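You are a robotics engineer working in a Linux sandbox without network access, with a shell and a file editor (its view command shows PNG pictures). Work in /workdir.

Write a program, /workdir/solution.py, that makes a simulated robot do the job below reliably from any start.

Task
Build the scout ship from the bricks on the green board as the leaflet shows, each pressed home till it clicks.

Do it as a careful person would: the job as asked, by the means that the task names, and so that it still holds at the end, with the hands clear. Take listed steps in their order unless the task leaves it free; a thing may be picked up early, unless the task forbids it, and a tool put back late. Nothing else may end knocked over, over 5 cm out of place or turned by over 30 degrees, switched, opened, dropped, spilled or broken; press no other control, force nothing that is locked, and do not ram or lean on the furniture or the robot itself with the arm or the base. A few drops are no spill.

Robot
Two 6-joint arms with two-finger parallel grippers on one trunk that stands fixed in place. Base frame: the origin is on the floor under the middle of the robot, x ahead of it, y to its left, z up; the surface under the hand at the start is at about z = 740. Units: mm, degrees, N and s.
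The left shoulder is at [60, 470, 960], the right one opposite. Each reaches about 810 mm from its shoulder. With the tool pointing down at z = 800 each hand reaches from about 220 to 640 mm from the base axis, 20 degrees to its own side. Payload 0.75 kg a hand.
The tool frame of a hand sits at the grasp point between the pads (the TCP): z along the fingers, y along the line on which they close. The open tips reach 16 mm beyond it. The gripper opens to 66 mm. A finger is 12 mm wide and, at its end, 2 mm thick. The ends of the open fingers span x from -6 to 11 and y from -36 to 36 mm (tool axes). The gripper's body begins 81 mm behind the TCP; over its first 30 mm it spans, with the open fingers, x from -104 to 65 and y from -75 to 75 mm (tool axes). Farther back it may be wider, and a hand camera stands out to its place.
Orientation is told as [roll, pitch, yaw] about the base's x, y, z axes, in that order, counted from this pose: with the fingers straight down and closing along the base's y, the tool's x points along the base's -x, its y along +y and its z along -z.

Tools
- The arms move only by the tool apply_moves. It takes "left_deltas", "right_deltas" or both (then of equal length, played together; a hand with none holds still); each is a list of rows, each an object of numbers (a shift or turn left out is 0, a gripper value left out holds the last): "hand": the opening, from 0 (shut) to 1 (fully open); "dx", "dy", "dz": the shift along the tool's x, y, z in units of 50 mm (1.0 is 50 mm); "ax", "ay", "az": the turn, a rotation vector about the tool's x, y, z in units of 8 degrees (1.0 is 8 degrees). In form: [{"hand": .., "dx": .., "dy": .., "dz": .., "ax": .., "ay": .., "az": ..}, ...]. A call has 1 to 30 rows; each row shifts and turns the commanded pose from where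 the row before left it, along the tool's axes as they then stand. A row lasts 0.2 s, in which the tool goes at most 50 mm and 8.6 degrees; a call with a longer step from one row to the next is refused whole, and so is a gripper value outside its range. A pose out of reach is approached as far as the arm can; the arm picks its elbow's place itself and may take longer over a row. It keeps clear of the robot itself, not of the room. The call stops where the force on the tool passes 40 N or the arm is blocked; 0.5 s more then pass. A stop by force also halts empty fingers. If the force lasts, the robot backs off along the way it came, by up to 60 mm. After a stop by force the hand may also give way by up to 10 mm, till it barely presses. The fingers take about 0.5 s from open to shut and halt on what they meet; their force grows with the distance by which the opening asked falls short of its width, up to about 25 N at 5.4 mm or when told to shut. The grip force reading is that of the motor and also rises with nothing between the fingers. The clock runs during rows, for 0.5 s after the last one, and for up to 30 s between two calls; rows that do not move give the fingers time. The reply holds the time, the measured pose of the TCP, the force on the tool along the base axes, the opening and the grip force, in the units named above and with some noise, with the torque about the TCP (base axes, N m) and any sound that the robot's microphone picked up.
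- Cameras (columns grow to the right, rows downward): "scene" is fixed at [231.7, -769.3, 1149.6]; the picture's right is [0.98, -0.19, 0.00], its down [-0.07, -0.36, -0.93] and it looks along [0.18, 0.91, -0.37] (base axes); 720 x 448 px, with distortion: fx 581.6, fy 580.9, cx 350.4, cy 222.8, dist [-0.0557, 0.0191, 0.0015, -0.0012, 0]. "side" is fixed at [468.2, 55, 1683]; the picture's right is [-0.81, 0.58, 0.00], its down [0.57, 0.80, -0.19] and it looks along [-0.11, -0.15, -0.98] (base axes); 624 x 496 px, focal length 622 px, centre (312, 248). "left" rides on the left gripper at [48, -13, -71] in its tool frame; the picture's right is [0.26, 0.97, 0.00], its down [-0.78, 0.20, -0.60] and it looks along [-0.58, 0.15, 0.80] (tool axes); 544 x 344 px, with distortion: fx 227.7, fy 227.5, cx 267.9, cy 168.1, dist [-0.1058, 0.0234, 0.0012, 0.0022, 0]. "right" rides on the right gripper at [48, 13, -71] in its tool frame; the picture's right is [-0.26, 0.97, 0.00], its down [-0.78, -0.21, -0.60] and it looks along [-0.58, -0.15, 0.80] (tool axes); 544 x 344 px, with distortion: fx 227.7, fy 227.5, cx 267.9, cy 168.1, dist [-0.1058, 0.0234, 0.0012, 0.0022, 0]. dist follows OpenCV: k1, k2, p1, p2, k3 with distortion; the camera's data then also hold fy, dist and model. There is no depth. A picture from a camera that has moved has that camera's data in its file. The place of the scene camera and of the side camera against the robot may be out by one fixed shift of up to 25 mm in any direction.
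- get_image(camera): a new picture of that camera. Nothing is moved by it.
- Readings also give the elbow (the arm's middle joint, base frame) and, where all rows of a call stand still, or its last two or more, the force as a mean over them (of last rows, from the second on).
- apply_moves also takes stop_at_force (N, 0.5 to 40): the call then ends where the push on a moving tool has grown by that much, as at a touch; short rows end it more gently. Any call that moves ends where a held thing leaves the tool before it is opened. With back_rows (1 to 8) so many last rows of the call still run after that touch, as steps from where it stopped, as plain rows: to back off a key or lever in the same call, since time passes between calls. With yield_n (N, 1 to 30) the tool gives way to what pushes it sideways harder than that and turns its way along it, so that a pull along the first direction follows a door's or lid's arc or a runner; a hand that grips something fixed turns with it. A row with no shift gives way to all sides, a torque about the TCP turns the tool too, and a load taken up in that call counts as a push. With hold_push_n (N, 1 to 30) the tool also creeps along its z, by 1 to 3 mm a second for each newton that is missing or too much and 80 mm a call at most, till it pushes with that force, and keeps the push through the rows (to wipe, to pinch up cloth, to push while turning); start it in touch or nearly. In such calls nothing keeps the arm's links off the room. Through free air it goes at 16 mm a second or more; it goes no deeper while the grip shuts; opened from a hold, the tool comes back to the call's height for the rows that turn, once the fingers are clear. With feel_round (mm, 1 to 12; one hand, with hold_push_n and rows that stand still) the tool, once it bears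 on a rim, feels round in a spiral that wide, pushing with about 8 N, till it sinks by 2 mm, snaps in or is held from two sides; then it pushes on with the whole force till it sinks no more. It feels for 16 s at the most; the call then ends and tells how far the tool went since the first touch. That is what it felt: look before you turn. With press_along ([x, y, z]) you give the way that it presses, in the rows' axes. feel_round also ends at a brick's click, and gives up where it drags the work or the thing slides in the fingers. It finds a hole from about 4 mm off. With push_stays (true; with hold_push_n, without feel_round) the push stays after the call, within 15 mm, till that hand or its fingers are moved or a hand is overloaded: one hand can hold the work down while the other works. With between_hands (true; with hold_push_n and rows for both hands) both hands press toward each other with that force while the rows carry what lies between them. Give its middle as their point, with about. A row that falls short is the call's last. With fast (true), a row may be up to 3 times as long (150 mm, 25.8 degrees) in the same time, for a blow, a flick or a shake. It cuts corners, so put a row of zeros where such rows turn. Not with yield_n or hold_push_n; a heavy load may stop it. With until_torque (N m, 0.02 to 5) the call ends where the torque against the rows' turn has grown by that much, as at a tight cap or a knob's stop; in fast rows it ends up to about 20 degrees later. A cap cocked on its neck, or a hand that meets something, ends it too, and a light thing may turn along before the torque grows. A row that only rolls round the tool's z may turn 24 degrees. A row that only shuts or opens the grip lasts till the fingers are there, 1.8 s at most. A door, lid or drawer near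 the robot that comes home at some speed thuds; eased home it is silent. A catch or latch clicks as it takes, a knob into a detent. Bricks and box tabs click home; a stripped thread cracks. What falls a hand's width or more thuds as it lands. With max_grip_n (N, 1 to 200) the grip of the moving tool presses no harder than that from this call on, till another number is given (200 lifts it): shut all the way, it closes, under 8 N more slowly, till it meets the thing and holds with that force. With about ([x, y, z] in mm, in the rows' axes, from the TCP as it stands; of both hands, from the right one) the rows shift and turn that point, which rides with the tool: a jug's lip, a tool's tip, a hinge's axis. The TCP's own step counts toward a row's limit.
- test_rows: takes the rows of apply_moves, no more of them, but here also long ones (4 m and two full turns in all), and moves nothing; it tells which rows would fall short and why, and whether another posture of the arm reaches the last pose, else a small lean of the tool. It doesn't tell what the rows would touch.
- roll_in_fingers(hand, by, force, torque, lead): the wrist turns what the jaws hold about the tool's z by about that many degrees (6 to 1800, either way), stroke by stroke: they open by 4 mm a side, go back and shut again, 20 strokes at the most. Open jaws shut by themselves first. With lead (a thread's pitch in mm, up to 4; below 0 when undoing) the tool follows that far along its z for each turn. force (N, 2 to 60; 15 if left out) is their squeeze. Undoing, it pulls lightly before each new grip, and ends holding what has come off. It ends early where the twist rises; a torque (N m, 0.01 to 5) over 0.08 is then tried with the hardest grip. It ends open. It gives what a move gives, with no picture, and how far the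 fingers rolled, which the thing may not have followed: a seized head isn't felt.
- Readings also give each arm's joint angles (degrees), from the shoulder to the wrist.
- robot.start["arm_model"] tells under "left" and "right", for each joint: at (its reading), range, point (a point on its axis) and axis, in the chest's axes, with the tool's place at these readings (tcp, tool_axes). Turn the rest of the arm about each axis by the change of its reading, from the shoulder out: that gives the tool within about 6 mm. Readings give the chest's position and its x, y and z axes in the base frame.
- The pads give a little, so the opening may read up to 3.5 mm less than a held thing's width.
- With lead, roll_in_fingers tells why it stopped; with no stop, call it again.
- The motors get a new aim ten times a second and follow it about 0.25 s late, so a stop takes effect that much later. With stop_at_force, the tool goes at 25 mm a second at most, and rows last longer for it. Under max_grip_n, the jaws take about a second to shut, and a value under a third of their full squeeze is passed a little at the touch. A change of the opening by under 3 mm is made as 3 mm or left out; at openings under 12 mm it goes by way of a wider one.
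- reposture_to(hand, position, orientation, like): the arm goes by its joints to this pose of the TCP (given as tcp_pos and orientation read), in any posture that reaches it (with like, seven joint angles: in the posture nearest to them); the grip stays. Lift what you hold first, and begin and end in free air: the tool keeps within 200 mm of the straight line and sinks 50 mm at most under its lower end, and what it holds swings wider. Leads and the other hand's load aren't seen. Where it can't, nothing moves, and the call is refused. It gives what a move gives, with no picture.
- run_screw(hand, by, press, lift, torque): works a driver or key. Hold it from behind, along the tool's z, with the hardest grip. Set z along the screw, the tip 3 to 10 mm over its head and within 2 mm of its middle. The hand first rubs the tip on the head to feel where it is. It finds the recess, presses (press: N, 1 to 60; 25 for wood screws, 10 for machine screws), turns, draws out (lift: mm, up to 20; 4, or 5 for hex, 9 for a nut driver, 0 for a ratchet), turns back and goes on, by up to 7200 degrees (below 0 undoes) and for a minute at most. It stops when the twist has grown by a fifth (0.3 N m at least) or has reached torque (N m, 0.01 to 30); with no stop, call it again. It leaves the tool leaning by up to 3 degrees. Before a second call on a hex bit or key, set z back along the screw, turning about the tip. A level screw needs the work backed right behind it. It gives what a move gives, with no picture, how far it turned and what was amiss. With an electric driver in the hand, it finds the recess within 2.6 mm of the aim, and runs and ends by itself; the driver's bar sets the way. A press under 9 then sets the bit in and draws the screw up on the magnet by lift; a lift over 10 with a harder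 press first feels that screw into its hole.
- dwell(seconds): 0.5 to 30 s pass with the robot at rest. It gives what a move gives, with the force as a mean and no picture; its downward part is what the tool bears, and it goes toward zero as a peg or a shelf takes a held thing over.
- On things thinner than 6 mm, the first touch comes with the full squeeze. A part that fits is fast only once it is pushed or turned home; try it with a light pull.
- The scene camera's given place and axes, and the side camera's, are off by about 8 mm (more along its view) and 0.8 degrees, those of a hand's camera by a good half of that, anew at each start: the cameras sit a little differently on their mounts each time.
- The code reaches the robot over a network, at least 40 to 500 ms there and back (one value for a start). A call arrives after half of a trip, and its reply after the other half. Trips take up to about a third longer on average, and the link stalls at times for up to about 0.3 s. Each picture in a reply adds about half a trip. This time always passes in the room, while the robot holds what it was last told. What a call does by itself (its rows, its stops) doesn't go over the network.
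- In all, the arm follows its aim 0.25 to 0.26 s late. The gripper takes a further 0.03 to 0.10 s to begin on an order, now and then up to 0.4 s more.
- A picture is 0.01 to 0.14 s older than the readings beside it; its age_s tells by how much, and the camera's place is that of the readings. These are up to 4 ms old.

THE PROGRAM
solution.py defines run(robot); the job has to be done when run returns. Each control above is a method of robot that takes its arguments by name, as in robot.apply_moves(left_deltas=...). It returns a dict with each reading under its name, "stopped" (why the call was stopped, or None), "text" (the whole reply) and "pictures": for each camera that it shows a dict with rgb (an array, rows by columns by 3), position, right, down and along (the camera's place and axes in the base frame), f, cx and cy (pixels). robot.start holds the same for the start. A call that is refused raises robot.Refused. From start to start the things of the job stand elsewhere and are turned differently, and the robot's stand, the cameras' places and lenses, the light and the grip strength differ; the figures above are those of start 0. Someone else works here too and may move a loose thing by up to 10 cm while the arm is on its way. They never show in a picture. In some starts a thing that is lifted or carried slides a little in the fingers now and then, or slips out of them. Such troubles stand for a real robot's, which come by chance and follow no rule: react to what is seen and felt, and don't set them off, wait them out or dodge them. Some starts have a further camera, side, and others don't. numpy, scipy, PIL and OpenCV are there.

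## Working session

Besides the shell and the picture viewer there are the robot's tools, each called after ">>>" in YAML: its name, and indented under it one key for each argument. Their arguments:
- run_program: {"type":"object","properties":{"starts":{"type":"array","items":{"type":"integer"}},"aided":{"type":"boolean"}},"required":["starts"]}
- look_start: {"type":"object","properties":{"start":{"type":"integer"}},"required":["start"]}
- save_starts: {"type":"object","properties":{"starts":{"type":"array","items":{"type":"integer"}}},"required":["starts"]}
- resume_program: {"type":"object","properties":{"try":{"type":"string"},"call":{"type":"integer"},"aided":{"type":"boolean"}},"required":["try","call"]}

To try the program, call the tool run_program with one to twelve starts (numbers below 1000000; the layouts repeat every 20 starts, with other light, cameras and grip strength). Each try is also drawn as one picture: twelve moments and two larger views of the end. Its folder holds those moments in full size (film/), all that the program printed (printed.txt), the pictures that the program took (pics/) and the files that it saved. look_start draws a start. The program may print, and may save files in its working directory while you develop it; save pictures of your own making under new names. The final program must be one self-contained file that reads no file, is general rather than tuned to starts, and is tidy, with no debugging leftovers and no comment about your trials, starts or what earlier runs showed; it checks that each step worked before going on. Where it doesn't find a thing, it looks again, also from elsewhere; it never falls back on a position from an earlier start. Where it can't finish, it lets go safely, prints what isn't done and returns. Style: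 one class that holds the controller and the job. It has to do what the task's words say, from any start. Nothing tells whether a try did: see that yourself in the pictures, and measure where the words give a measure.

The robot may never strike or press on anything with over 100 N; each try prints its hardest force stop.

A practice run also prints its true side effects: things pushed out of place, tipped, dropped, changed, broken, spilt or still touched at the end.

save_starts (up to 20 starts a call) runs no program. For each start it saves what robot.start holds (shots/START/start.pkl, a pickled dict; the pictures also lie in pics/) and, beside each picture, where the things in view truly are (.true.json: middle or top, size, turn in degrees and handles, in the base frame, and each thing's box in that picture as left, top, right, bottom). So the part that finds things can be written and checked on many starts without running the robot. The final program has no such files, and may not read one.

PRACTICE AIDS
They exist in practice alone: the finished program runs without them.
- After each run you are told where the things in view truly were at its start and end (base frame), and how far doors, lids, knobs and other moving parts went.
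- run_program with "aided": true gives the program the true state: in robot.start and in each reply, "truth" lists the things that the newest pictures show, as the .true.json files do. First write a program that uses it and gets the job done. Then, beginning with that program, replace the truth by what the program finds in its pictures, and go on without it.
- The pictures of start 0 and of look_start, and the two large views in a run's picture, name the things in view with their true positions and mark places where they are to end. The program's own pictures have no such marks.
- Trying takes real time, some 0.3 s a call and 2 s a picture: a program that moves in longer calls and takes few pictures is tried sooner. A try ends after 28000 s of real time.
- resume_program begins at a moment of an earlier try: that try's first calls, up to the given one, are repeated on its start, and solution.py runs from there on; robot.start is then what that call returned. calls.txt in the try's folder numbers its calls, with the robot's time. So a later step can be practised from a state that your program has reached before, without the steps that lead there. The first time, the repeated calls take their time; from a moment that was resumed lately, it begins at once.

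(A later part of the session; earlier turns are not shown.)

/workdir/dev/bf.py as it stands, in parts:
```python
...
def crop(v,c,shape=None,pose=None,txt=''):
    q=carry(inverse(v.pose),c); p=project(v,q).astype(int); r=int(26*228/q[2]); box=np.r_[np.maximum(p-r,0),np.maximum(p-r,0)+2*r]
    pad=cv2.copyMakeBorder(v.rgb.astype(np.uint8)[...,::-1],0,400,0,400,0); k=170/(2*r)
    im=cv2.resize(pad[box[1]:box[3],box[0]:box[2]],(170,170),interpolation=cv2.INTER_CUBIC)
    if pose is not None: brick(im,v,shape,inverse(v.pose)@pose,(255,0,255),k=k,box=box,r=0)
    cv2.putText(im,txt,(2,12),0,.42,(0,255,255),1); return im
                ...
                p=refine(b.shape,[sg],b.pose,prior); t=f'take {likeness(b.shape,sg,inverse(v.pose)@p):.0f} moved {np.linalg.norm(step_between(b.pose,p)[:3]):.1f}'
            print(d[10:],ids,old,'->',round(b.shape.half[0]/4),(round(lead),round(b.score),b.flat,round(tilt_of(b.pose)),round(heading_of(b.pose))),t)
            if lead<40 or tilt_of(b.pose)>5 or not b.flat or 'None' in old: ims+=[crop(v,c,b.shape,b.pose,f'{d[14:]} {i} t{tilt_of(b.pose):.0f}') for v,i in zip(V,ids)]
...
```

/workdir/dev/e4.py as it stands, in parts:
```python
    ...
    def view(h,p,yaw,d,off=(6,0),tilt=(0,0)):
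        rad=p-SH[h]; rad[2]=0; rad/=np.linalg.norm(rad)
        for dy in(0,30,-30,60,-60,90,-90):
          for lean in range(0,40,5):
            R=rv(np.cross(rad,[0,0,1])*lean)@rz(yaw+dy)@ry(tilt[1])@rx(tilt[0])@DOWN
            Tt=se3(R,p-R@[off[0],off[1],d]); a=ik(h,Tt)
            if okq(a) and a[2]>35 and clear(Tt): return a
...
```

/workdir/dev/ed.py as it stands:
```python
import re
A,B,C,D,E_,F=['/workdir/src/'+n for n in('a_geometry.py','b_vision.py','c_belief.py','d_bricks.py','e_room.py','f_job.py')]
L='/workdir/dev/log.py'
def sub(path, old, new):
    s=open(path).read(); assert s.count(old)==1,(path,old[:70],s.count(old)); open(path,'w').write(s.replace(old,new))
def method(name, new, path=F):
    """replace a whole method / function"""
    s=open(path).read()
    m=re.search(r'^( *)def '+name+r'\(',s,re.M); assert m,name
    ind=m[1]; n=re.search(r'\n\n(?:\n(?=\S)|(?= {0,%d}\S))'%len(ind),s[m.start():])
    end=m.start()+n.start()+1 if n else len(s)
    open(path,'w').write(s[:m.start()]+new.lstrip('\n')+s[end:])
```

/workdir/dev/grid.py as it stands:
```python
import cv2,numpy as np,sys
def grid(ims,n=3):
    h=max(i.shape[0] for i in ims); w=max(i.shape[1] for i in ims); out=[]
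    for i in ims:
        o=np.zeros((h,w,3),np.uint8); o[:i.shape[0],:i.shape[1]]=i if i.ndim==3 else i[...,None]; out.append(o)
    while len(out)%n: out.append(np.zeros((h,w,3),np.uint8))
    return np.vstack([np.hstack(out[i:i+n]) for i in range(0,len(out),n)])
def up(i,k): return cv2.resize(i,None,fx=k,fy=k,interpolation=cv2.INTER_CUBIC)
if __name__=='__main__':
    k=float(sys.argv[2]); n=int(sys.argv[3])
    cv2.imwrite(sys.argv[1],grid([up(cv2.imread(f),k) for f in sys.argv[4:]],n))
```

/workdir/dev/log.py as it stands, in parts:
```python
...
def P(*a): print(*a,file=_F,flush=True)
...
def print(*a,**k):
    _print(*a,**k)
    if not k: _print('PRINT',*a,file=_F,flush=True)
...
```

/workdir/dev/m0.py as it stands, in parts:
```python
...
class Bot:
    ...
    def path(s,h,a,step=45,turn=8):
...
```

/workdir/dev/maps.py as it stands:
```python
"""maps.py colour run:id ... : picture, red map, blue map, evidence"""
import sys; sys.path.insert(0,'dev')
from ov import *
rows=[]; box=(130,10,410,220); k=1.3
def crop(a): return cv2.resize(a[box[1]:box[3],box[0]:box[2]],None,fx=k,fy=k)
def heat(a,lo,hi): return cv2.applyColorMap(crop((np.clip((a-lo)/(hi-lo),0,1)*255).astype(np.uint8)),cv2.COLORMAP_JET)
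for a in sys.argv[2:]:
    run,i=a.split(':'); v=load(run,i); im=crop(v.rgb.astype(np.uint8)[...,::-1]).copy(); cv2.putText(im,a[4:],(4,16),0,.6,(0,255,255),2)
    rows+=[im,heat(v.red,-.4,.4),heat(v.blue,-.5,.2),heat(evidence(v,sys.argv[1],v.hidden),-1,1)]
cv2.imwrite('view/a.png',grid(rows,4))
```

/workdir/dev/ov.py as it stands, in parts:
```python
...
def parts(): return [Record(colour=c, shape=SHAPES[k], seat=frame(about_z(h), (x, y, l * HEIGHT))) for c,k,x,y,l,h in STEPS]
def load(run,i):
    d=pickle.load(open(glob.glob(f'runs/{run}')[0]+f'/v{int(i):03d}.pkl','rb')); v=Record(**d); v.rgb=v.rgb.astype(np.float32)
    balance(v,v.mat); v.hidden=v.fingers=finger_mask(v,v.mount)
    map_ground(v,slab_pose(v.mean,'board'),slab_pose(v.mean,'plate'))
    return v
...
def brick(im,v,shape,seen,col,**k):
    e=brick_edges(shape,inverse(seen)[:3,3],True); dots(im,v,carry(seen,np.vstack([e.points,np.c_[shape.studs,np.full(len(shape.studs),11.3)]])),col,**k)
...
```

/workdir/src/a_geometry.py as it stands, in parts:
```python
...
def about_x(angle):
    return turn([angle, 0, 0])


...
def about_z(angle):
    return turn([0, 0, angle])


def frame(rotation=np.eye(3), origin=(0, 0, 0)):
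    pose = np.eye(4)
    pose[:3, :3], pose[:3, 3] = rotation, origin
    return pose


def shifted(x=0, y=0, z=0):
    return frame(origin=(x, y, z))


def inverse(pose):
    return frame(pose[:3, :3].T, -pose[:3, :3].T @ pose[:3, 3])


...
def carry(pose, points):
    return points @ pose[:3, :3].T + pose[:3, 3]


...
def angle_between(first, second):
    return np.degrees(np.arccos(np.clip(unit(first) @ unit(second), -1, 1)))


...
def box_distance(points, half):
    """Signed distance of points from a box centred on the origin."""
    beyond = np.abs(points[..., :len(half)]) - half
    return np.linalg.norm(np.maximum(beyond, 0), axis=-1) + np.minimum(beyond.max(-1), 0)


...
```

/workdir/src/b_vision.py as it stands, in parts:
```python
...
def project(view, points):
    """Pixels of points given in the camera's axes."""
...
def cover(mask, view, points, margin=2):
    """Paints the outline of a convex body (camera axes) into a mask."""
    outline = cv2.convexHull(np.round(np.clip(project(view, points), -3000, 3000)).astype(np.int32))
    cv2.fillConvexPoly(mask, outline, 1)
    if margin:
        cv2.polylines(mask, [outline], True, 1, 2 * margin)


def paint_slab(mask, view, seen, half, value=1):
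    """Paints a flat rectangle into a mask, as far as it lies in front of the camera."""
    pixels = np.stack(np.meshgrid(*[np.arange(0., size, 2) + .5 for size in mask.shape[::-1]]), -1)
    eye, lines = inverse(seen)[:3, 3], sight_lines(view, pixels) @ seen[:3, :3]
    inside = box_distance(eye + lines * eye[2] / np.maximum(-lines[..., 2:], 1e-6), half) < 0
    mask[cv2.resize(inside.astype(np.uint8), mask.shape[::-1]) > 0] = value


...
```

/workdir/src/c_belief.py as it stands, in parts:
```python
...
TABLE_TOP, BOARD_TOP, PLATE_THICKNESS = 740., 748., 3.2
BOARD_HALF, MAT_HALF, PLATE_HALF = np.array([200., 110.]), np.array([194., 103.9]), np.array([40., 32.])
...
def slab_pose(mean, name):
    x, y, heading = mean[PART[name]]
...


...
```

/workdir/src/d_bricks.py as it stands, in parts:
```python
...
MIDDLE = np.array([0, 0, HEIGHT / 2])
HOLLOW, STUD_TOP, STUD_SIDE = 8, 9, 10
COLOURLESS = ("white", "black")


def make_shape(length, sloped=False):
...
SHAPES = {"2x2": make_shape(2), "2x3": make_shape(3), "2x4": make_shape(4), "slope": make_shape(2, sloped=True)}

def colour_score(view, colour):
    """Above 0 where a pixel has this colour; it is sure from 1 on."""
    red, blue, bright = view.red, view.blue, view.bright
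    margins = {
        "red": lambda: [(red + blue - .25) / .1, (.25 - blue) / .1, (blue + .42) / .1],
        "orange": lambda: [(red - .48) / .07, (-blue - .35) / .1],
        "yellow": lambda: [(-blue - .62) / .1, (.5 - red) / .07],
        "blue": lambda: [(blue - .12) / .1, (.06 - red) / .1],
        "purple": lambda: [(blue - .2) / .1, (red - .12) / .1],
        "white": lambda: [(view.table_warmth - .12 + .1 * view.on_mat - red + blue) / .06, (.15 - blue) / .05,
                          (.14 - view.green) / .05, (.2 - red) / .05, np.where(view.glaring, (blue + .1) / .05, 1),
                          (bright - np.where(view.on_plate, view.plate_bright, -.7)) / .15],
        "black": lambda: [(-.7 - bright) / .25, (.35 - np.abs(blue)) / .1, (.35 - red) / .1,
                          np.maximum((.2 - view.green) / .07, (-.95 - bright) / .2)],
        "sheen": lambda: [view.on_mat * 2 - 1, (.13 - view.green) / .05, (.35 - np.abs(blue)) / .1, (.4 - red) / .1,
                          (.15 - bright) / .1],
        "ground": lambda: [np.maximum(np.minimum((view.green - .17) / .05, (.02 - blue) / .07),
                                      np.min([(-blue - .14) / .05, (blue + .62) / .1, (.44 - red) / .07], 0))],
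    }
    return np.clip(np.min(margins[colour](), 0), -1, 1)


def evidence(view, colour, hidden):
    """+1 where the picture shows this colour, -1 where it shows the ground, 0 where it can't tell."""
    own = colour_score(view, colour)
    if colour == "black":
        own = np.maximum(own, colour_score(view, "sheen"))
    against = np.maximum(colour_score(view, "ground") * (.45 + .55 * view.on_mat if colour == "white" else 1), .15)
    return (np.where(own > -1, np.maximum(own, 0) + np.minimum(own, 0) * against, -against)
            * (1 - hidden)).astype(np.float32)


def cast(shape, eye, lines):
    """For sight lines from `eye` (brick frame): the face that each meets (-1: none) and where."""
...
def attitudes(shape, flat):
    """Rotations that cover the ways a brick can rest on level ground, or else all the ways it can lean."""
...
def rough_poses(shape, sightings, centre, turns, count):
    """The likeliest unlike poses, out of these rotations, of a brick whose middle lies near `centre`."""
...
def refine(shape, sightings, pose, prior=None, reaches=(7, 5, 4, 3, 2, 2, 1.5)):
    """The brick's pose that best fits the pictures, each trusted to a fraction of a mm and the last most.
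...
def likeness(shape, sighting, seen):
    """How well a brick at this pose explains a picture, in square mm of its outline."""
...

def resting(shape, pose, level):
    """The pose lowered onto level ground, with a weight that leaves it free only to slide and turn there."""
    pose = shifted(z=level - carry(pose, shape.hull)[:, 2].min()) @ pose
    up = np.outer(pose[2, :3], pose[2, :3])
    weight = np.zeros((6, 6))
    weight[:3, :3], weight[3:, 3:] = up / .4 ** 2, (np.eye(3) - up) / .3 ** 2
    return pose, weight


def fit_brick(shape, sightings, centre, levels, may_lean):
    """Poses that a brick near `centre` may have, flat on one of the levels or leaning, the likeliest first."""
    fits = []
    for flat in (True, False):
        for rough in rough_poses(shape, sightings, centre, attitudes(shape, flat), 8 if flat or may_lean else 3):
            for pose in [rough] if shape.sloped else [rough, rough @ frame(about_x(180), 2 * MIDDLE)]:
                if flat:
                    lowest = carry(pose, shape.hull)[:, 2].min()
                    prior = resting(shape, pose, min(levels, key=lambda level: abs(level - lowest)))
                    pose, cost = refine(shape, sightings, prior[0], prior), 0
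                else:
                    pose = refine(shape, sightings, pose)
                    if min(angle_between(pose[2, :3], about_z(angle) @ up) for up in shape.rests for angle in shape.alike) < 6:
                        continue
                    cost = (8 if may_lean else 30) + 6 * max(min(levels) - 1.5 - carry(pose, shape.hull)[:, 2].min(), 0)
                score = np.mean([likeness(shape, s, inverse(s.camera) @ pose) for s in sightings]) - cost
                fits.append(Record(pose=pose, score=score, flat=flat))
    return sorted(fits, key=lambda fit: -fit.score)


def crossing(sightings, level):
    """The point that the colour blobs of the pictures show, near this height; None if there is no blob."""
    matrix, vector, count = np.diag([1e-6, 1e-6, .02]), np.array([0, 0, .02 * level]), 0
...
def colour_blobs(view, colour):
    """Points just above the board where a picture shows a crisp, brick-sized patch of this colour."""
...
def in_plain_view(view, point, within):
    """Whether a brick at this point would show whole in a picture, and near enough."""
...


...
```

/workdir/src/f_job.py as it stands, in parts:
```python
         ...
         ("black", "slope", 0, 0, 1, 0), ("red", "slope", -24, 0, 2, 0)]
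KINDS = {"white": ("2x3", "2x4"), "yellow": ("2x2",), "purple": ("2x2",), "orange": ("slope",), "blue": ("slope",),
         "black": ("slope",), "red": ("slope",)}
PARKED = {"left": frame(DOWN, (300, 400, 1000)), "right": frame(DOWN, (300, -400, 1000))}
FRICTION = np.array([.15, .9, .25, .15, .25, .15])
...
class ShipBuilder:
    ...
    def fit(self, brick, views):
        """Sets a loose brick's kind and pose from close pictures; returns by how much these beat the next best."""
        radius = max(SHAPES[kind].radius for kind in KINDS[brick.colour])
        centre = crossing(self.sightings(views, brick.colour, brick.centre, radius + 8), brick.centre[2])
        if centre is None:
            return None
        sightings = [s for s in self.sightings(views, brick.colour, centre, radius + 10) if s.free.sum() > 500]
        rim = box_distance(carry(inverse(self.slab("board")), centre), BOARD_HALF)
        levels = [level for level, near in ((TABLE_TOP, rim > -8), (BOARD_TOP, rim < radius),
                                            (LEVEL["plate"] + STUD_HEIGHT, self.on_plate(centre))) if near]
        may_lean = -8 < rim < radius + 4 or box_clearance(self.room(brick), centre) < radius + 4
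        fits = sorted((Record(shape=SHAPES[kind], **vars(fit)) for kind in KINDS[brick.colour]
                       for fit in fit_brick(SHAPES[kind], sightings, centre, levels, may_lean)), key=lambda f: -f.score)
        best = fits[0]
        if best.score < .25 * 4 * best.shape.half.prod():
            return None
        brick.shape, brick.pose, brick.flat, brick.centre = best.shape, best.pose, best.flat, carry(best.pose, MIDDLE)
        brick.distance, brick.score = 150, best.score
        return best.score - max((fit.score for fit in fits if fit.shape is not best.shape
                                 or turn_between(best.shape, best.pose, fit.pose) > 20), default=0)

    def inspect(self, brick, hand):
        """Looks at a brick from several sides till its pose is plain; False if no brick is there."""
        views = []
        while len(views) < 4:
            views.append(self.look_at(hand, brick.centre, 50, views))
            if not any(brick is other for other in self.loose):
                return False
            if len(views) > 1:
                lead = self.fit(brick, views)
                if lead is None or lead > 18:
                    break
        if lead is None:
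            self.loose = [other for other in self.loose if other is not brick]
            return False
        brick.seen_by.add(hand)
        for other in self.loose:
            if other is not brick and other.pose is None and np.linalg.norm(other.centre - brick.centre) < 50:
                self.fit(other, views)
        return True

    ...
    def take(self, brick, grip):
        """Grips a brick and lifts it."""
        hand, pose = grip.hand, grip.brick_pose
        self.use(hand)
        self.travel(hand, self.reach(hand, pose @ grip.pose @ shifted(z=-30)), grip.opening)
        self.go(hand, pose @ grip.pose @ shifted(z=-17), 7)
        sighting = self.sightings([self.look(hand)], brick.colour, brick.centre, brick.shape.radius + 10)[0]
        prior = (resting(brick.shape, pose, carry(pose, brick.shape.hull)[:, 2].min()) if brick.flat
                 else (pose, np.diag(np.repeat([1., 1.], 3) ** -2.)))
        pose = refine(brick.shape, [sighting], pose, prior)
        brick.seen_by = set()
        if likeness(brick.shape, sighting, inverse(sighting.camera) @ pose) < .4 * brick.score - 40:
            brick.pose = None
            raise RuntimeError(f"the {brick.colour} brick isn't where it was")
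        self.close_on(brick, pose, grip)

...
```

View /workdir/view/a.png

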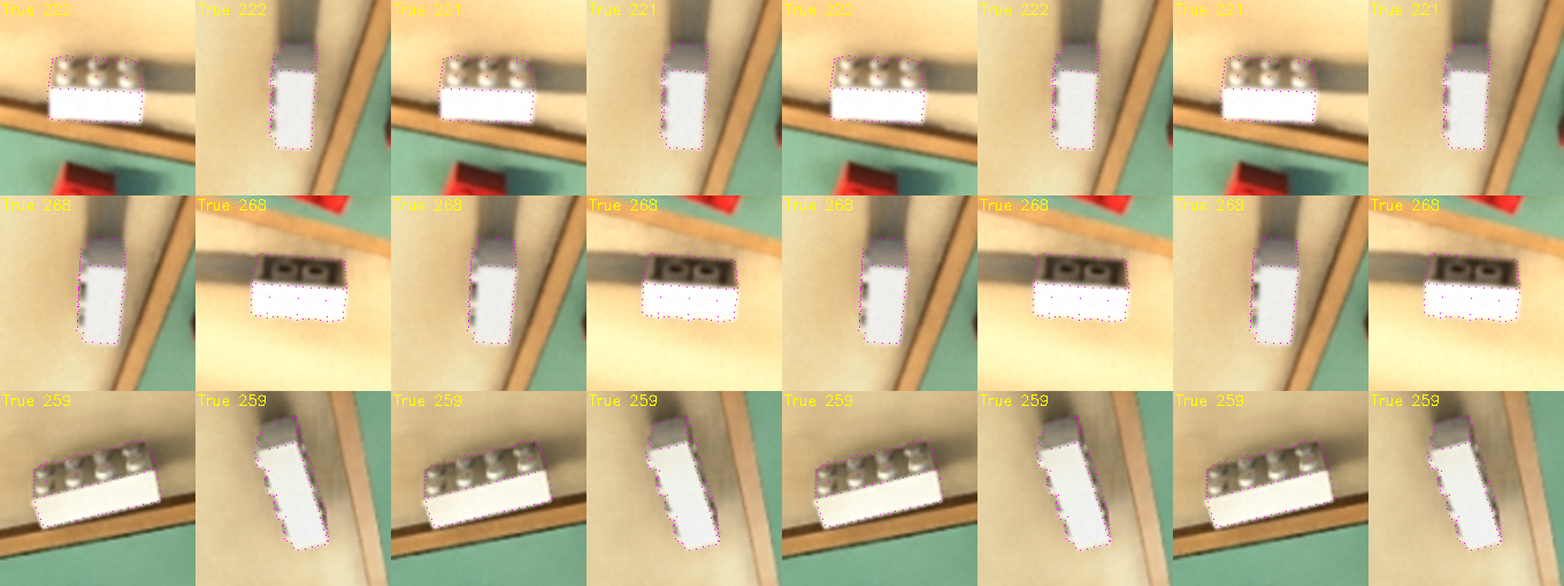

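```bash
cd /workdir; cat > /tmp/e.py <<'E'
import sys; sys.path.insert(0,'dev')
from ed import *
method('fit_brick','''
def fit_brick(shape, sightings, centre, levels, may_lean):
    """Poses that a brick near `centre` may have, flat on one of the levels or leaning, the likeliest first."""
    def starts(flat, count):
        poses = rough_poses(shape, sightings, centre, attitudes(shape, flat), count)
        return poses if shape.sloped else poses + [pose @ frame(about_x(180), 2 * MIDDLE) for pose in poses]

    def rated(pose, cost, flat):
        score = np.mean([likeness(shape, sighting, inverse(sighting.camera) @ pose) for sighting in sightings])
        return Record(shape=shape, pose=pose, score=score - cost, flat=flat)

    fits = []
    for pose, level in product(starts(True, 8), levels):
        prior = resting(shape, pose, level)
        fits.append(rated(refine(shape, sightings, prior[0], prior), 0, True))
    for pose in starts(False, 8 if may_lean else 3):
        pose = refine(shape, sightings, pose)
        sunk = max(min(levels) - 1.5 - carry(pose, shape.hull)[:, 2].min(), 0)
        if min(angle_between(pose[2, :3], about_z(angle) @ up) for up in shape.rests for angle in shape.alike) > 6:
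            fits.append(rated(pose, (8 if may_lean else 30) + 6 * sunk, False))
    return fits
''',D)
sub(D,"flat on one of the levels or leaning, the likeliest first.","flat on one of the levels or leaning, with their scores.")
sub(F,'''        fits = sorted((Record(shape=SHAPES[kind], **vars(fit)) for kind in KINDS[brick.colour]
                       for fit in fit_brick(SHAPES[kind], sightings, centre, levels, may_lean)), key=lambda f: -f.score)
        best = fits[0]
''','''        fits = [fit for kind in KINDS[brick.colour] for fit in fit_brick(SHAPES[kind], sightings, centre, levels, may_lean)]
        best = max(fits, key=lambda fit: fit.score)
''')
sub(F,"((TABLE_TOP, rim > -8), (BOARD_TOP, rim < radius),","((TABLE_TOP, rim > -2), (BOARD_TOP, rim < 6),")
sub(F,"< .4 * brick.score - 40:","< 0:")
sub(F,"brick.distance, brick.score = 150, best.score","brick.distance = 150")
sub(L,"round(b.score),b.flat","b.flat")
s=open('dev/bf.py').read().replace("round(b.score),b.flat","b.flat"); open('dev/bf.py','w').write(s)
E
python3 /tmp/e.py; (python3 dev/bf.py white 026_start21 026_start24 026_start36 026_start37 026_start34 026_start27 > /tmp/w.txt; cp view/a.png view/w.png) & python3 dev/bf.py orange '026_*' > /tmp/o.txt; wait; cut -c1-110 /tmp/w.txt | grep -v "True, 0, [-0-9]*) take [45]"; cut -c1-110 /tmp/o.txt
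```

```text
tart21 [14, 15] None -> 4 (21, True, 90, 92) 
tart21 [16, 17] (133, 268, False, 0, 145) -> 3 (138, True, 0, 145) 
tart21 [18, 19] (100, 239, False, 90, -88) -> 4 (33, True, 90, -88) take 294 moved 0.7
tart24 [14, 15] (23, 114, False, 54, -109) -> 4 (71, True, 90, -97) 
tart24 [16, 17] (95, 329, False, 27, 109) -> 3 (84, False, 27, -71) 
tart24 [20, 21] (12, 118, False, 55, 72) -> 4 (86, True, 90, -98) 
tart36 [102, 103] (40, 119, False, 96, 105) -> 3 (55, True, 90, -79) take 14 moved 0.8
tart36 [107, 108] None -> 3 (84, True, 90, -79) 
tart37 [14, 15] (100, 351, True, 0, 75) -> 3 (177, True, 0, -105) 
tart37 [16, 17] (13, 439, False, 22, 57) -> 4 (17, False, 22, 57) 
tart37 [17, 18] (84, 392, False, 21, 57) -> 4 (37, False, 27, 58) take 501 moved 0.6
tart34 [14, 15] (19, 324, False, 30, 177) -> 3 (60, False, 22, -3) 
tart34 [72, 73] (116, 181, False, 19, -2) -> 3 (143, False, 18, -2) take 427 moved 0.8
tart27 [16, 17] (45, 361, False, 31, 65) -> 3 (45, False, 32, -114) 
tart27 [67, 68] (42, 378, False, 35, 64) -> 3 (37, False, 36, 64) take 429 moved 0.3
tart22 [53, 54] (113, 142, True, 0, 126) -> 2 (113, True, 0, 126) take 159 moved 1.0
tart22 [58, 59] (66, 154, True, 0, 160) -> 2 (67, True, 0, 160) take 203 moved 0.2
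tart23 [36, 37] (106, 153, True, 0, 86) -> 2 (106, True, 0, 86) take 249 moved 0.7
tart23 [43, 44] (56, 211, True, 0, 101) -> 2 (56, True, 0, 101) take 5 moved 0.4
tart23 [46, 47] (49, 90, True, 0, 100) -> 2 (49, True, 0, 100) take 5 moved 0.9
tart24 [58, 59] (111, 187, True, 0, -57) -> 2 (111, True, 0, -57) take 203 moved 0.5
tart26 [33, 34] (123, 168, True, 0, 39) -> 2 (123, True, 0, 39) take 147 moved 0.6
tart27 [35, 36] (102, 162, True, 0, -13) -> 2 (102, True, 0, -13) take 186 moved 0.3
tart28 [51, 52] (89, 78, True, 0, 55) -> 2 (90, True, 0, 55) take 151 moved 0.3
tart30 [53, 54] (105, 98, True, 0, -39) -> 2 (106, True, 0, -39) take 167 moved 0.7
tart34 [43, 44] (114, 179, True, 0, 86) -> 2 (115, True, 0, 86) take 204 moved 0.1
tart36 [38, 39] None -> None
tart36 [42, 43] None -> None
tart37 [42, 43] (56, 76, True, 0, 61) -> 2 (57, True, 0, 61) take 102 moved 1.0
```

```bash
cd /workdir; python3 dev/maps.py orange 026_start23:43 026_start23:45 026_start36:38 026_start36:39 026_start28:52; sed -n 262,300p runs/026_start36/o.txt | cut -c1-120 | grep -v "^      "
```

```text
  view 50 t=319 l {'b': (90, 93), 'p': (83, 83)} [386.52  89.03 -89.82 334.7   85.73  91.05] 9
  view 51 t=323 l {'b': (87, 87), 'p': (89, 89)} [386.5   89.05 -89.82 334.85  85.77  91.1 ] 9
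  fit orange [394.52  92.15 752.  ] None
SEARCH t=323
  view 52 t=325 l {'b': (109, 109), 'p': (99, 99)} [386.53  89.03 -89.82 334.88  85.7   91.12] 9
  view 53 t=330 l {'b': (103, 107), 'p': (117, 119)} [386.54  88.98 -89.82 334.88  85.7   91.05] 9
  view 54 t=332 l {'b': (89, 92), 'p': (106, 107)} [386.55  88.89 -89.82 334.97  85.64  91.07] 9
  view 55 t=335 l {'b': (47, 47), 'p': (82, 82)} [386.51  88.86 -89.82 334.91  85.56  91.11] 9
  fit orange [397.71  92.26 752.  ] None
SEARCH t=335
  view 56 t=337 l {'b': (71, 95), 'p': (82, 82)} [386.61  88.88 -89.84 335.02  85.59  91.14] 9
  view 57 t=342 l {'b': (108, 113), 'p': (97, 97)} [386.59  88.91 -89.82 334.82  85.63  91.13] 9
  view 58 t=344 l {'b': (90, 93), 'p': (85, 85)} [386.59  88.87 -89.83 334.8   85.57  91.  ] 9
  view 59 t=347 l {'b': (87, 87), 'p': (88, 88)} [386.57  88.89 -89.83 334.89  85.63  91.13] 9
  fit orange [394.66  91.45 753.03] (55, 63, True, 0, 6)
  fit blue [440.96  71.72 753.  ] (88, 246, True, 0, 35)
  view 60 t=350 l {'b': (99, 99), 'p': (124, 124)} [386.47  88.97 -89.81 334.82  85.46  91.12] 9
  view 61 t=354 l {'b': (35, 35), 'p': (113, 113)} [386.51  89.02 -89.81 334.92  85.58  91.17] 9
  fit blue [330.62 115.59 752.  ] None
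PRINT orange brick: no hand reaches the orange brick's seat
RECOVER t=354
TAKE t=356 orange left cost 0 open 30 tooltilt 0 q [-50.  45.  77.   5.  58. -57.] want [ -5.35   0.   -20.6    0.     0
  view 62 t=362 l {'b': (20, 20), 'p': (55, 55)} [386.5   89.01 -89.81 334.88  85.54  91.1 ] 8
    close goal z 752.91
    fingers 0 15.5 z 752.7
    fingers 0 14.8 z 752.59
  view 63 t=371 l {'b': (19, 19), 'p': (56, 56)} [386.49  88.99 -89.81 334.89  85.6   91.11] 7
  grip 63 32 [-0.24  0.22 -0.31] 14.8
  held [ -4.73  -0.   -20.61  -0.    -0.41  -0.  ] 14.8
  SNAP build_in 273
HOVER t=371
  view 64 t=374 l {'b': (42, 45), 'p': (68, 68)} [386.5   88.98 -89.82 335.02  85.47  91.01] 8
  grip 64 32 [ 0.09 -0.2   0.52] 14.8
  view 65 t=376 l {'b': (32, 34), 'p': (56, 56)} [386.46  88.96 -89.81 335.09  85.23  90.94] 7
  grip 65 32 [ 0.15 -0.23  0.82] 14.8
```

View /workdir/view/a.png

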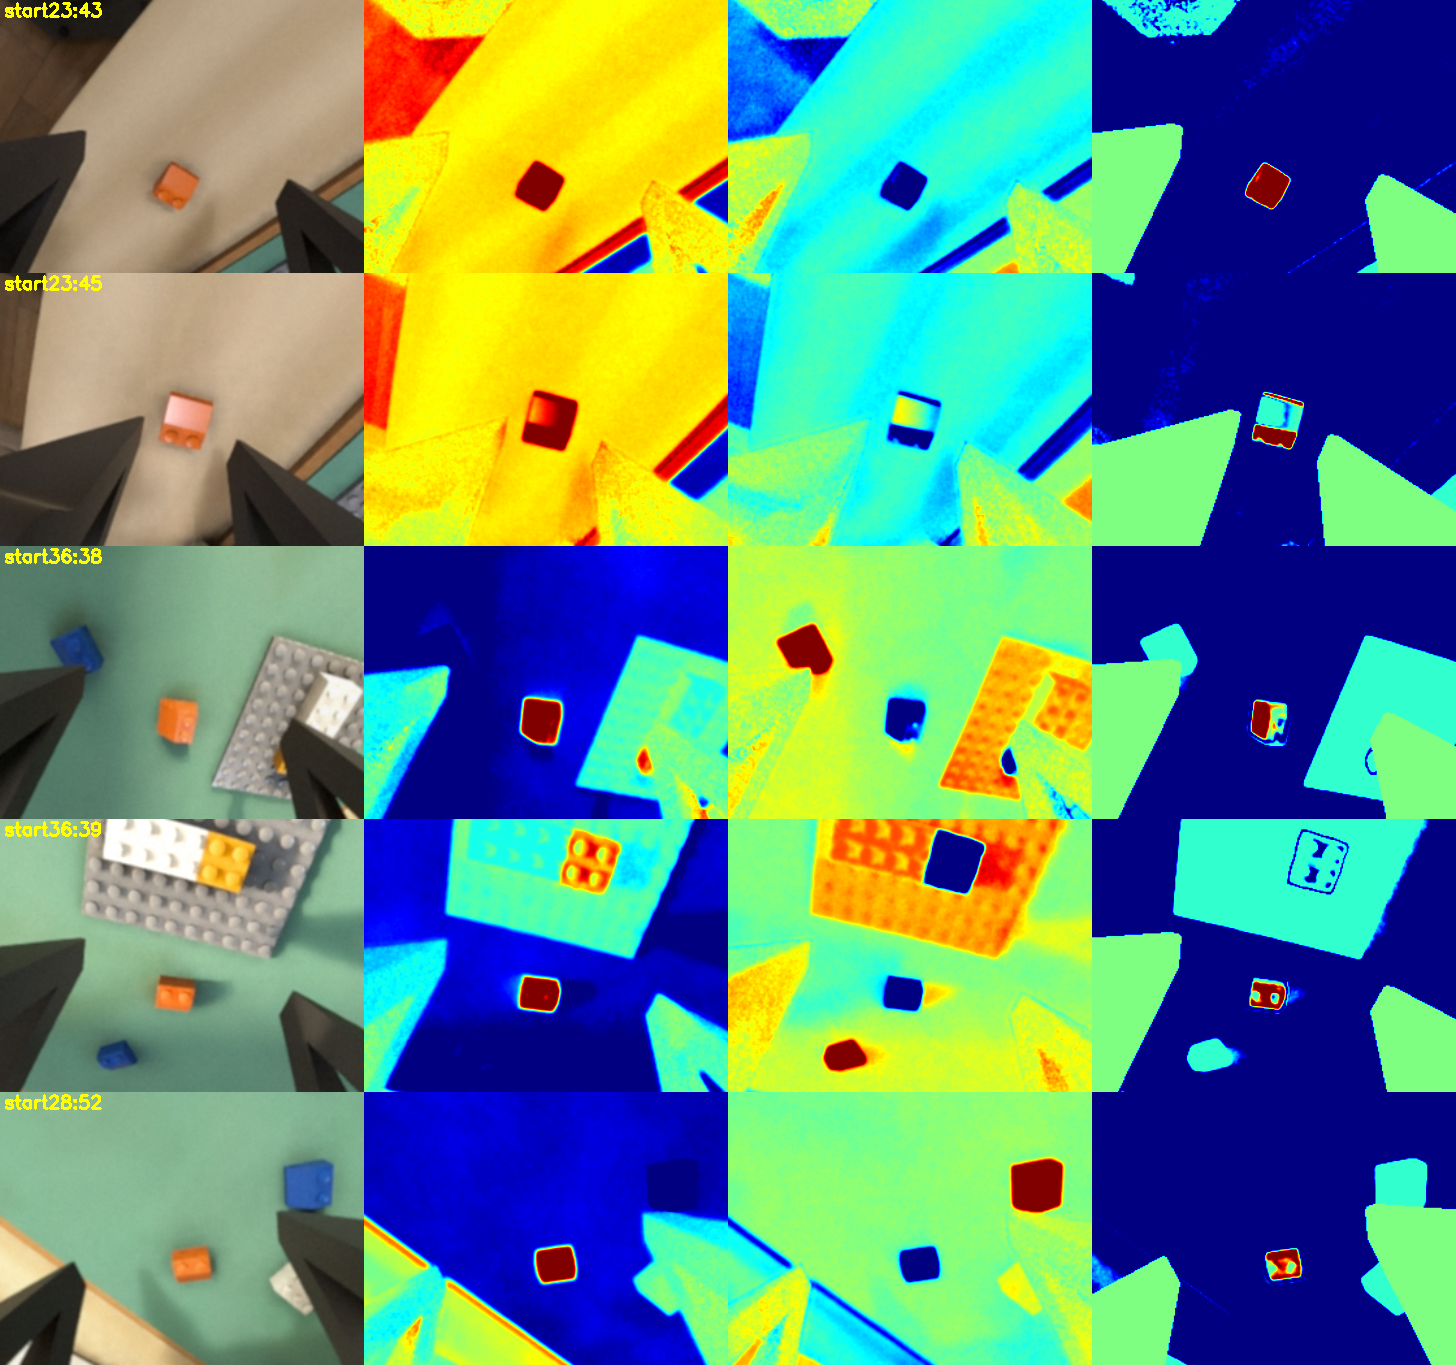

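```bash
cd /workdir; cat > dev/sc.py <<'E'
import sys; sys.path.insert(0,'dev')
from ov import *
S={}
def add(k,v,m,step): S.setdefault(k,[]).append(np.stack([v.red,v.blue,v.bright,v.rgb[...,0]],-1)[(m>0)&(v.hidden<.5)][::step])
for d in sorted(glob.glob('runs/025_*')+glob.glob('runs/026_*')):
    if d[-2:] in('29','22'): continue
    for f in sorted(glob.glob(d+'/v*.pkl'))[12:94]:
        D=pickle.load(open(f,'rb'))
        near=[(c,p) for c,ce,p in D['loose'] if p is not None and np.linalg.norm(ce-D['pose'][:3,3])<150 and c!='white']
        if D['held'] or not near and int(f[-7:-4])%3: continue
        v=load(d[5:],f[-7:-4]); z=lambda: np.zeros_like(v.bright); er=lambda m,k=5: cv2.erode(m,np.ones((k,k)))
        al=z()
        for c,p in near:
            m=z(); cover(m,v,carry(inverse(v.pose)@p,SHAPES[KINDS[c][0]].corners),0); add(c,v,er(m),5)
        for c,ce,p in D['loose']:
            q=carry(inverse(v.pose),ce)
            if q[2]>20: cv2.circle(al,tuple(np.clip(project(v,q),-999,999).astype(int)),int(22*228/q[2]),1,-1)
        for p in parts()[:v.built]: cover(al,v,carry(inverse(v.pose)@slab_pose(v.mean,'plate')@p.seat,p.shape.hull),5)
        B=inverse(v.pose)@slab_pose(v.mean,'board')
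        add('mat',v,er(v.on_mat,9)*(1-al),300); add('plate',v,er(v.on_plate,21)*(1-al),30)
        m=z(); paint_slab(m,v,B,BOARD_HALF-1.5); paint_slab(m,v,B,MAT_HALF+1.5,0); add('rim',v,er(m,3)*(1-al),20)
        m=z(); paint_slab(m,v,B@shifted(0,-30,-8),np.array([260,130])); paint_slab(m,v,B,BOARD_HALF+12,0); add('table',v,m*(1-al),200)
S={k:np.vstack(a) for k,a in S.items()}; pickle.dump(S,open('/tmp/sc.pkl','wb'))
C=dict(mat=(90,160,90),plate=(150,150,150),table=(150,200,230),rim=(40,90,140),orange=(0,140,255),yellow=(0,230,230),red=(0,0,255),blue=(255,80,0),purple=(220,0,160),black=(255,255,255))
im=np.zeros((900,1000,3),np.uint8); P=lambda r,b:(np.round(380+r*280).astype(int),np.round(330-b*280).astype(int))
for t in np.arange(-2,2.1,.25): 
    x,y=P(np.array(t),np.array(t)); c=(70,)*3 if t%1 else(130,)*3; cv2.line(im,(int(x),0),(int(x),900),c); cv2.line(im,(0,int(y)),(1000,int(y)),c)
for k,c in C.items():
    a=S[k][np.random.permutation(len(S[k]))[:3500]]; x,y=P(a[:,0],a[:,1]); ok=(x>=0)&(x<1000)&(y>=0)&(y<900); im[y[ok],x[ok]]=c; print(k,len(S[k]))
cv2.imwrite('view/a.png',im)
E
python3 dev/sc.py
```

```text
mat 44980
plate 32768
table 20162
rim 10765
orange 3875
yellow 5792
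red 5197
blue 11442
purple 281
black 2434
```

View /workdir/view/a.png

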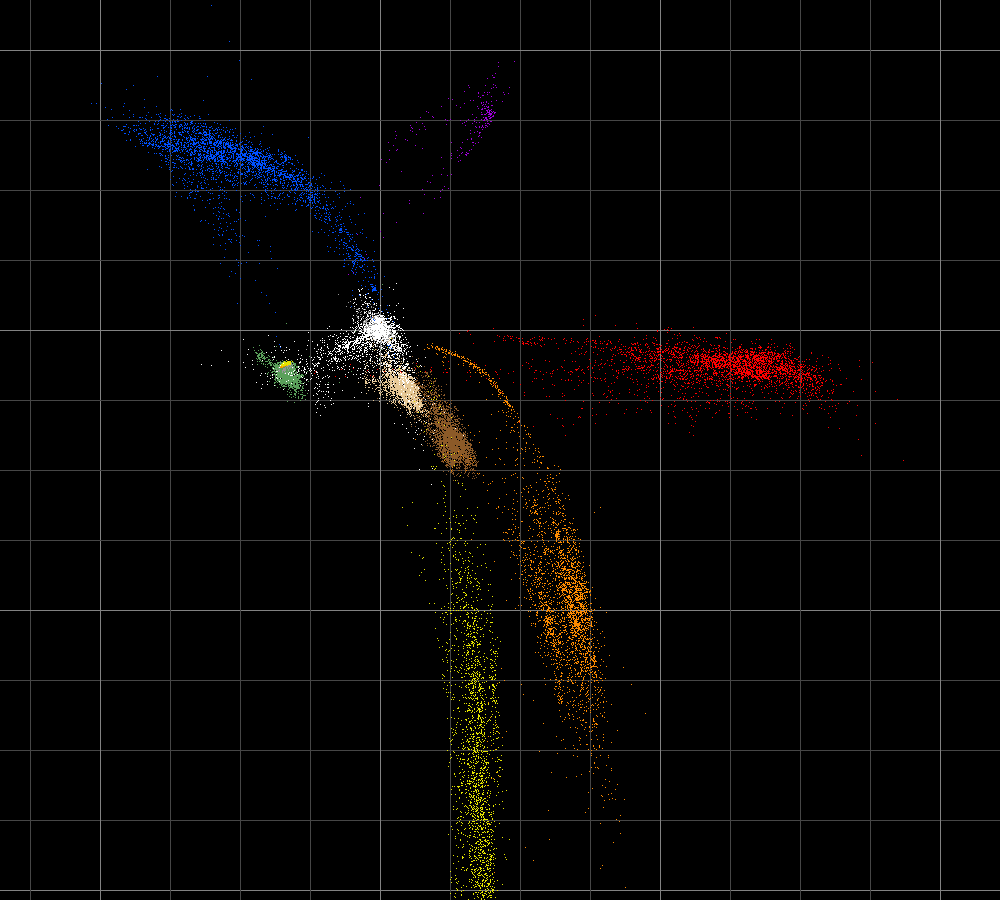

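```bash
cd /workdir; ls shots | tr '\n' ' '; ls shots/1 shots/1/* | head -20; cat > /tmp/e.py <<'E'
import sys; sys.path.insert(0,'dev')
from ed import *
method('colour_score','''
def colour_score(view, colour):
    """Above 0 where a pixel has this colour; it is sure from 1 on."""
    red, blue, bright = view.red, view.blue, view.bright
    margins = {
        "red": lambda: [(red - .45) / .1, (.25 - blue) / .1, (blue + .1 + .22 * red) / .07],
        "orange": lambda: [(red - .32 + .12 * blue) / .05, (-blue - .1 - .25 * red) / .07],
        "yellow": lambda: [(-blue - .6) / .1, (.32 - .12 * blue - red) / .05],
        "blue": lambda: [(blue - .15) / .1, (blue - red - .4) / .1, (-.03 - red) / .1],
        "purple": lambda: [(blue - .3) / .1, (red - .05) / .1],
        "white": lambda: [(view.table_warmth - .12 + .1 * view.on_mat - red + blue) / .06, (.15 - blue) / .05,
                          (.14 - view.green) / .05, (.2 - red) / .05, np.where(view.glaring, (blue + .1) / .05, 1),
                          (bright - np.where(view.on_plate, view.plate_bright, -.7)) / .15],
        "black": lambda: [(-.7 - bright) / .25, (.35 - np.abs(blue)) / .1, (.35 - red) / .1,
                          np.maximum((.2 - view.green) / .07, (-.95 - bright) / .2)],
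        "reddish": lambda: [np.maximum(red - .36, red + blue - .06) / .06, (red - .12) / .05, (.2 - blue) / .1],
        "yellowish": lambda: [(-blue - np.where(view.on_mat, .3, .53)) / .07, (.6 - red) / .1],
        "bluish": lambda: [(blue - .08 - .12 * view.on_plate) / .07, (.1 - red) / .1],
        "sheen": lambda: [view.on_mat * 2 - 1, (.13 - view.green) / .05, (.35 - np.abs(blue)) / .1, (.4 - red) / .1,
                          (.15 - bright) / .1],
        "ground": lambda: [np.maximum(np.minimum((view.green - .17) / .05, (.02 - blue) / .07),
                                      np.min([(-blue - .14) / .05, (blue + .62) / .1, (.44 - red) / .07], 0))],
    }
    return np.clip(np.min(margins[colour](), 0), -1, 1)
''',D)
sub(D,'''    own = colour_score(view, colour)
    if colour == "black":
        own = np.maximum(own, colour_score(view, "sheen"))
''','''    own = np.maximum(colour_score(view, colour), colour_score(view, IN_GLARE.get(colour, colour)))
''')
sub(D,'''COLOURLESS = ("white", "black")
''','''COLOURLESS = ("white", "black")
IN_GLARE = {"red": "reddish", "orange": "reddish", "yellow": "yellowish", "blue": "bluish", "black": "sheen"}
''')
sub(D,'''def resting(''','''def plainest_colour(fit, sightings, colours):
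    """The colour, out of these, that the pictures show most of within a fitted brick's outline."""
    counts = np.zeros(len(colours))
    for sighting in sightings:
        seen = inverse(sighting.camera) @ fit.pose
        face = cast(fit.shape, inverse(seen)[:3, 3], sighting.lines @ seen[:3, :3])[0]
        columns, rows = sighting.pixels[(face >= 0) & sighting.free].T
        counts += [(colour_score(sighting.view, colour)[rows, columns] > .3).sum() * (.5 if colour == "white" else 1)
                   * (2 if colour not in COLOURLESS else 1) for colour in colours]
    return colours[counts.argmax()]


def resting(''')
sub(F,'''        if best.score < .25 * 4 * best.shape.half.prod():
''','''        if best.score < .6 * best.shape.half.prod() or plainest_colour(best, sightings, list(KINDS)) != brick.colour:
''')
sub(F,"inverse(sighting.camera) @ pose) < 0:","inverse(sighting.camera) @ pose) < -40:")
sub(F,'''        brick.seen_by.add(hand)
''','''        brick.seen_by.add(hand)
        self.loose = [other for other in self.loose if other is brick or np.linalg.norm(other.centre - brick.centre) > 10]
''')
E
python3 /tmp/e.py
```

```text
0 1 10 11 12 13 14 15 16 17 18 19 2 3 4 5 6 7 8 9 shots/1/start.pkl

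shots/1:
pics
start.pkl

shots/1/pics:
000_left.json
000_left.png
000_left.true.json
000_right.json
000_right.png
000_right.true.json
000_scene.json
000_scene.png
000_scene.true.json
000_side.json
000_side.png
000_side.true.json
```

```bash
cd /workdir; cat > /tmp/e.py <<'E'
import sys; sys.path.insert(0,'dev')
from ed import *
method('plainest_colour','''
def colour_areas(fit, sightings):
    """How much of each colour the pictures show within a fitted brick's outline."""
    areas = dict.fromkeys(KINDS, 0)
    for sighting in sightings:
        seen = inverse(sighting.camera) @ fit.pose
        face = cast(fit.shape, inverse(seen)[:3, 3], sighting.lines @ seen[:3, :3])[0]
        columns, rows = sighting.pixels[(face >= 0) & sighting.free].T
        for colour in KINDS:
            areas[colour] += (colour_score(sighting.view, colour)[rows, columns] > .3).sum()
    return areas
''',D)
k='''KINDS = {"white": ("2x3", "2x4"), "yellow": ("2x2",), "purple": ("2x2",), "orange": ("slope",), "blue": ("slope",),
         "black": ("slope",), "red": ("slope",)}
'''
sub(F,k,''); sub(D,'COLOURLESS = (',k+'COLOURLESS = (')
sub(F,'''        if best.score < .6 * best.shape.half.prod() or plainest_colour(best, sightings, list(KINDS)) != brick.colour:
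''','''        areas = colour_areas(best, sightings)
        if best.score < .6 * best.shape.half.prod() or max(areas.values()) > 2.5 * areas[brick.colour]:
''')
E
python3 /tmp/e.py; cat > dev/bb.py <<'E'
"""blob benchmark on the views before the first take"""
import sys,json; sys.path.insert(0,'dev')
from ov import *
from bf import crop
def truth(n):
    T={}
    for f in glob.glob(f'shots/{n%20}/pics/*.true.json'):
        J=json.load(open(f)); J=J if isinstance(J,list) else next(x for x in J.values() if isinstance(x,list))
        for t in J: T[t['name'],tuple(t['centre'])]=1
    return [(k[0].split()[0],np.array(k[1])) for k in T if 'brick' in k[0]]
ims=[]
for pat in sys.argv[1:]:
  for d in sorted(glob.glob('runs/'+pat)):
    T=truth(int(d.split('start')[1])); hit=np.zeros(len(T),int); can=hit.copy(); bad=[]
    for f in sorted(glob.glob(d+'/v*.pkl'))[4:]:
        i=f[-7:-4]; v=load(d[5:],i)
        if v.held: break
        got=np.zeros(len(T),bool); Bd=inverse(slab_pose(v.mean,'board'))
        for c in KINDS:
            for ce in colour_blobs(v,c):
                pl=carry(Bd,ce)
                if np.linalg.norm(ce-v.pose[:3,3])>400 or pl[1]>125 or ce[0]<185 or abs(pl[0])>380: continue
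                if c in COLOURLESS and box_distance(carry(inverse(slab_pose(v.mean,'plate')),ce),PLATE_HALF)<3: continue
                m=[j for j,(tc,tp) in enumerate(T) if tc==c and np.linalg.norm((tp-ce)[:2])<22]
                if m: got[m[0]]=True
                else: bad.append(f'{i}{c[:3]}'); ims.append(crop(v,ce,txt=f'{d[14:]} {i} {c}'))
        vis=np.array([in_plain_view(v,tp,260) for _,tp in T]); hit+=got&vis; can+=vis
        for j in np.nonzero(vis&~got)[0]: ims.append(crop(v,T[j][1],txt=f'{d[14:]} {i} MISS {T[j][0]}'))
    print(d[5:],'miss',[f'{T[j][0]} {hit[j]}/{can[j]}' for j in range(len(T)) if hit[j]<can[j] or not can[j]],'false',bad)
cv2.imwrite('view/a.png',grid(ims[:72],9))
E
python3 dev/bb.py '025_*' '026_*'
```

```text
025_start0 miss [] false ['008whi']
025_start18 miss ['yellow 0/0'] false []
025_start5 miss [] false []
025_start7 miss ['white 3/5', 'blue 0/0', 'white 1/2'] false ['013whi', '014whi', '015whi', '016whi', '017whi']
026_start21 miss ['white 66/67', 'black 18/20'] false ['007whi', '008whi', '010whi']
026_start22 miss ['black 3/4'] false []
026_start23 miss ['blue 0/0'] false []
026_start24 miss ['blue 0/0', 'purple 1/2'] false ['015whi', '021whi', '021whi', '023whi']
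026_start26 miss [] false ['007bla']
026_start27 miss ['white 4/7', 'blue 0/0'] false ['015whi', '018whi', '019whi', '020whi']
026_start28 miss [] false []
026_start29 miss ['blue 0/0', 'purple 1/4'] false ['020bla']
026_start30 miss ['white 3/7', 'black 6/7'] false ['006whi', '007whi', '015whi', '016whi', '017whi', '017bla', '018whi', '019whi', '020whi']
026_start34 miss [] false ['015bla']
026_start36 miss ['yellow 0/0', 'black 3/5', 'red 6/7'] false ['014red', '015bla', '015red']
026_start37 miss [] false []
```

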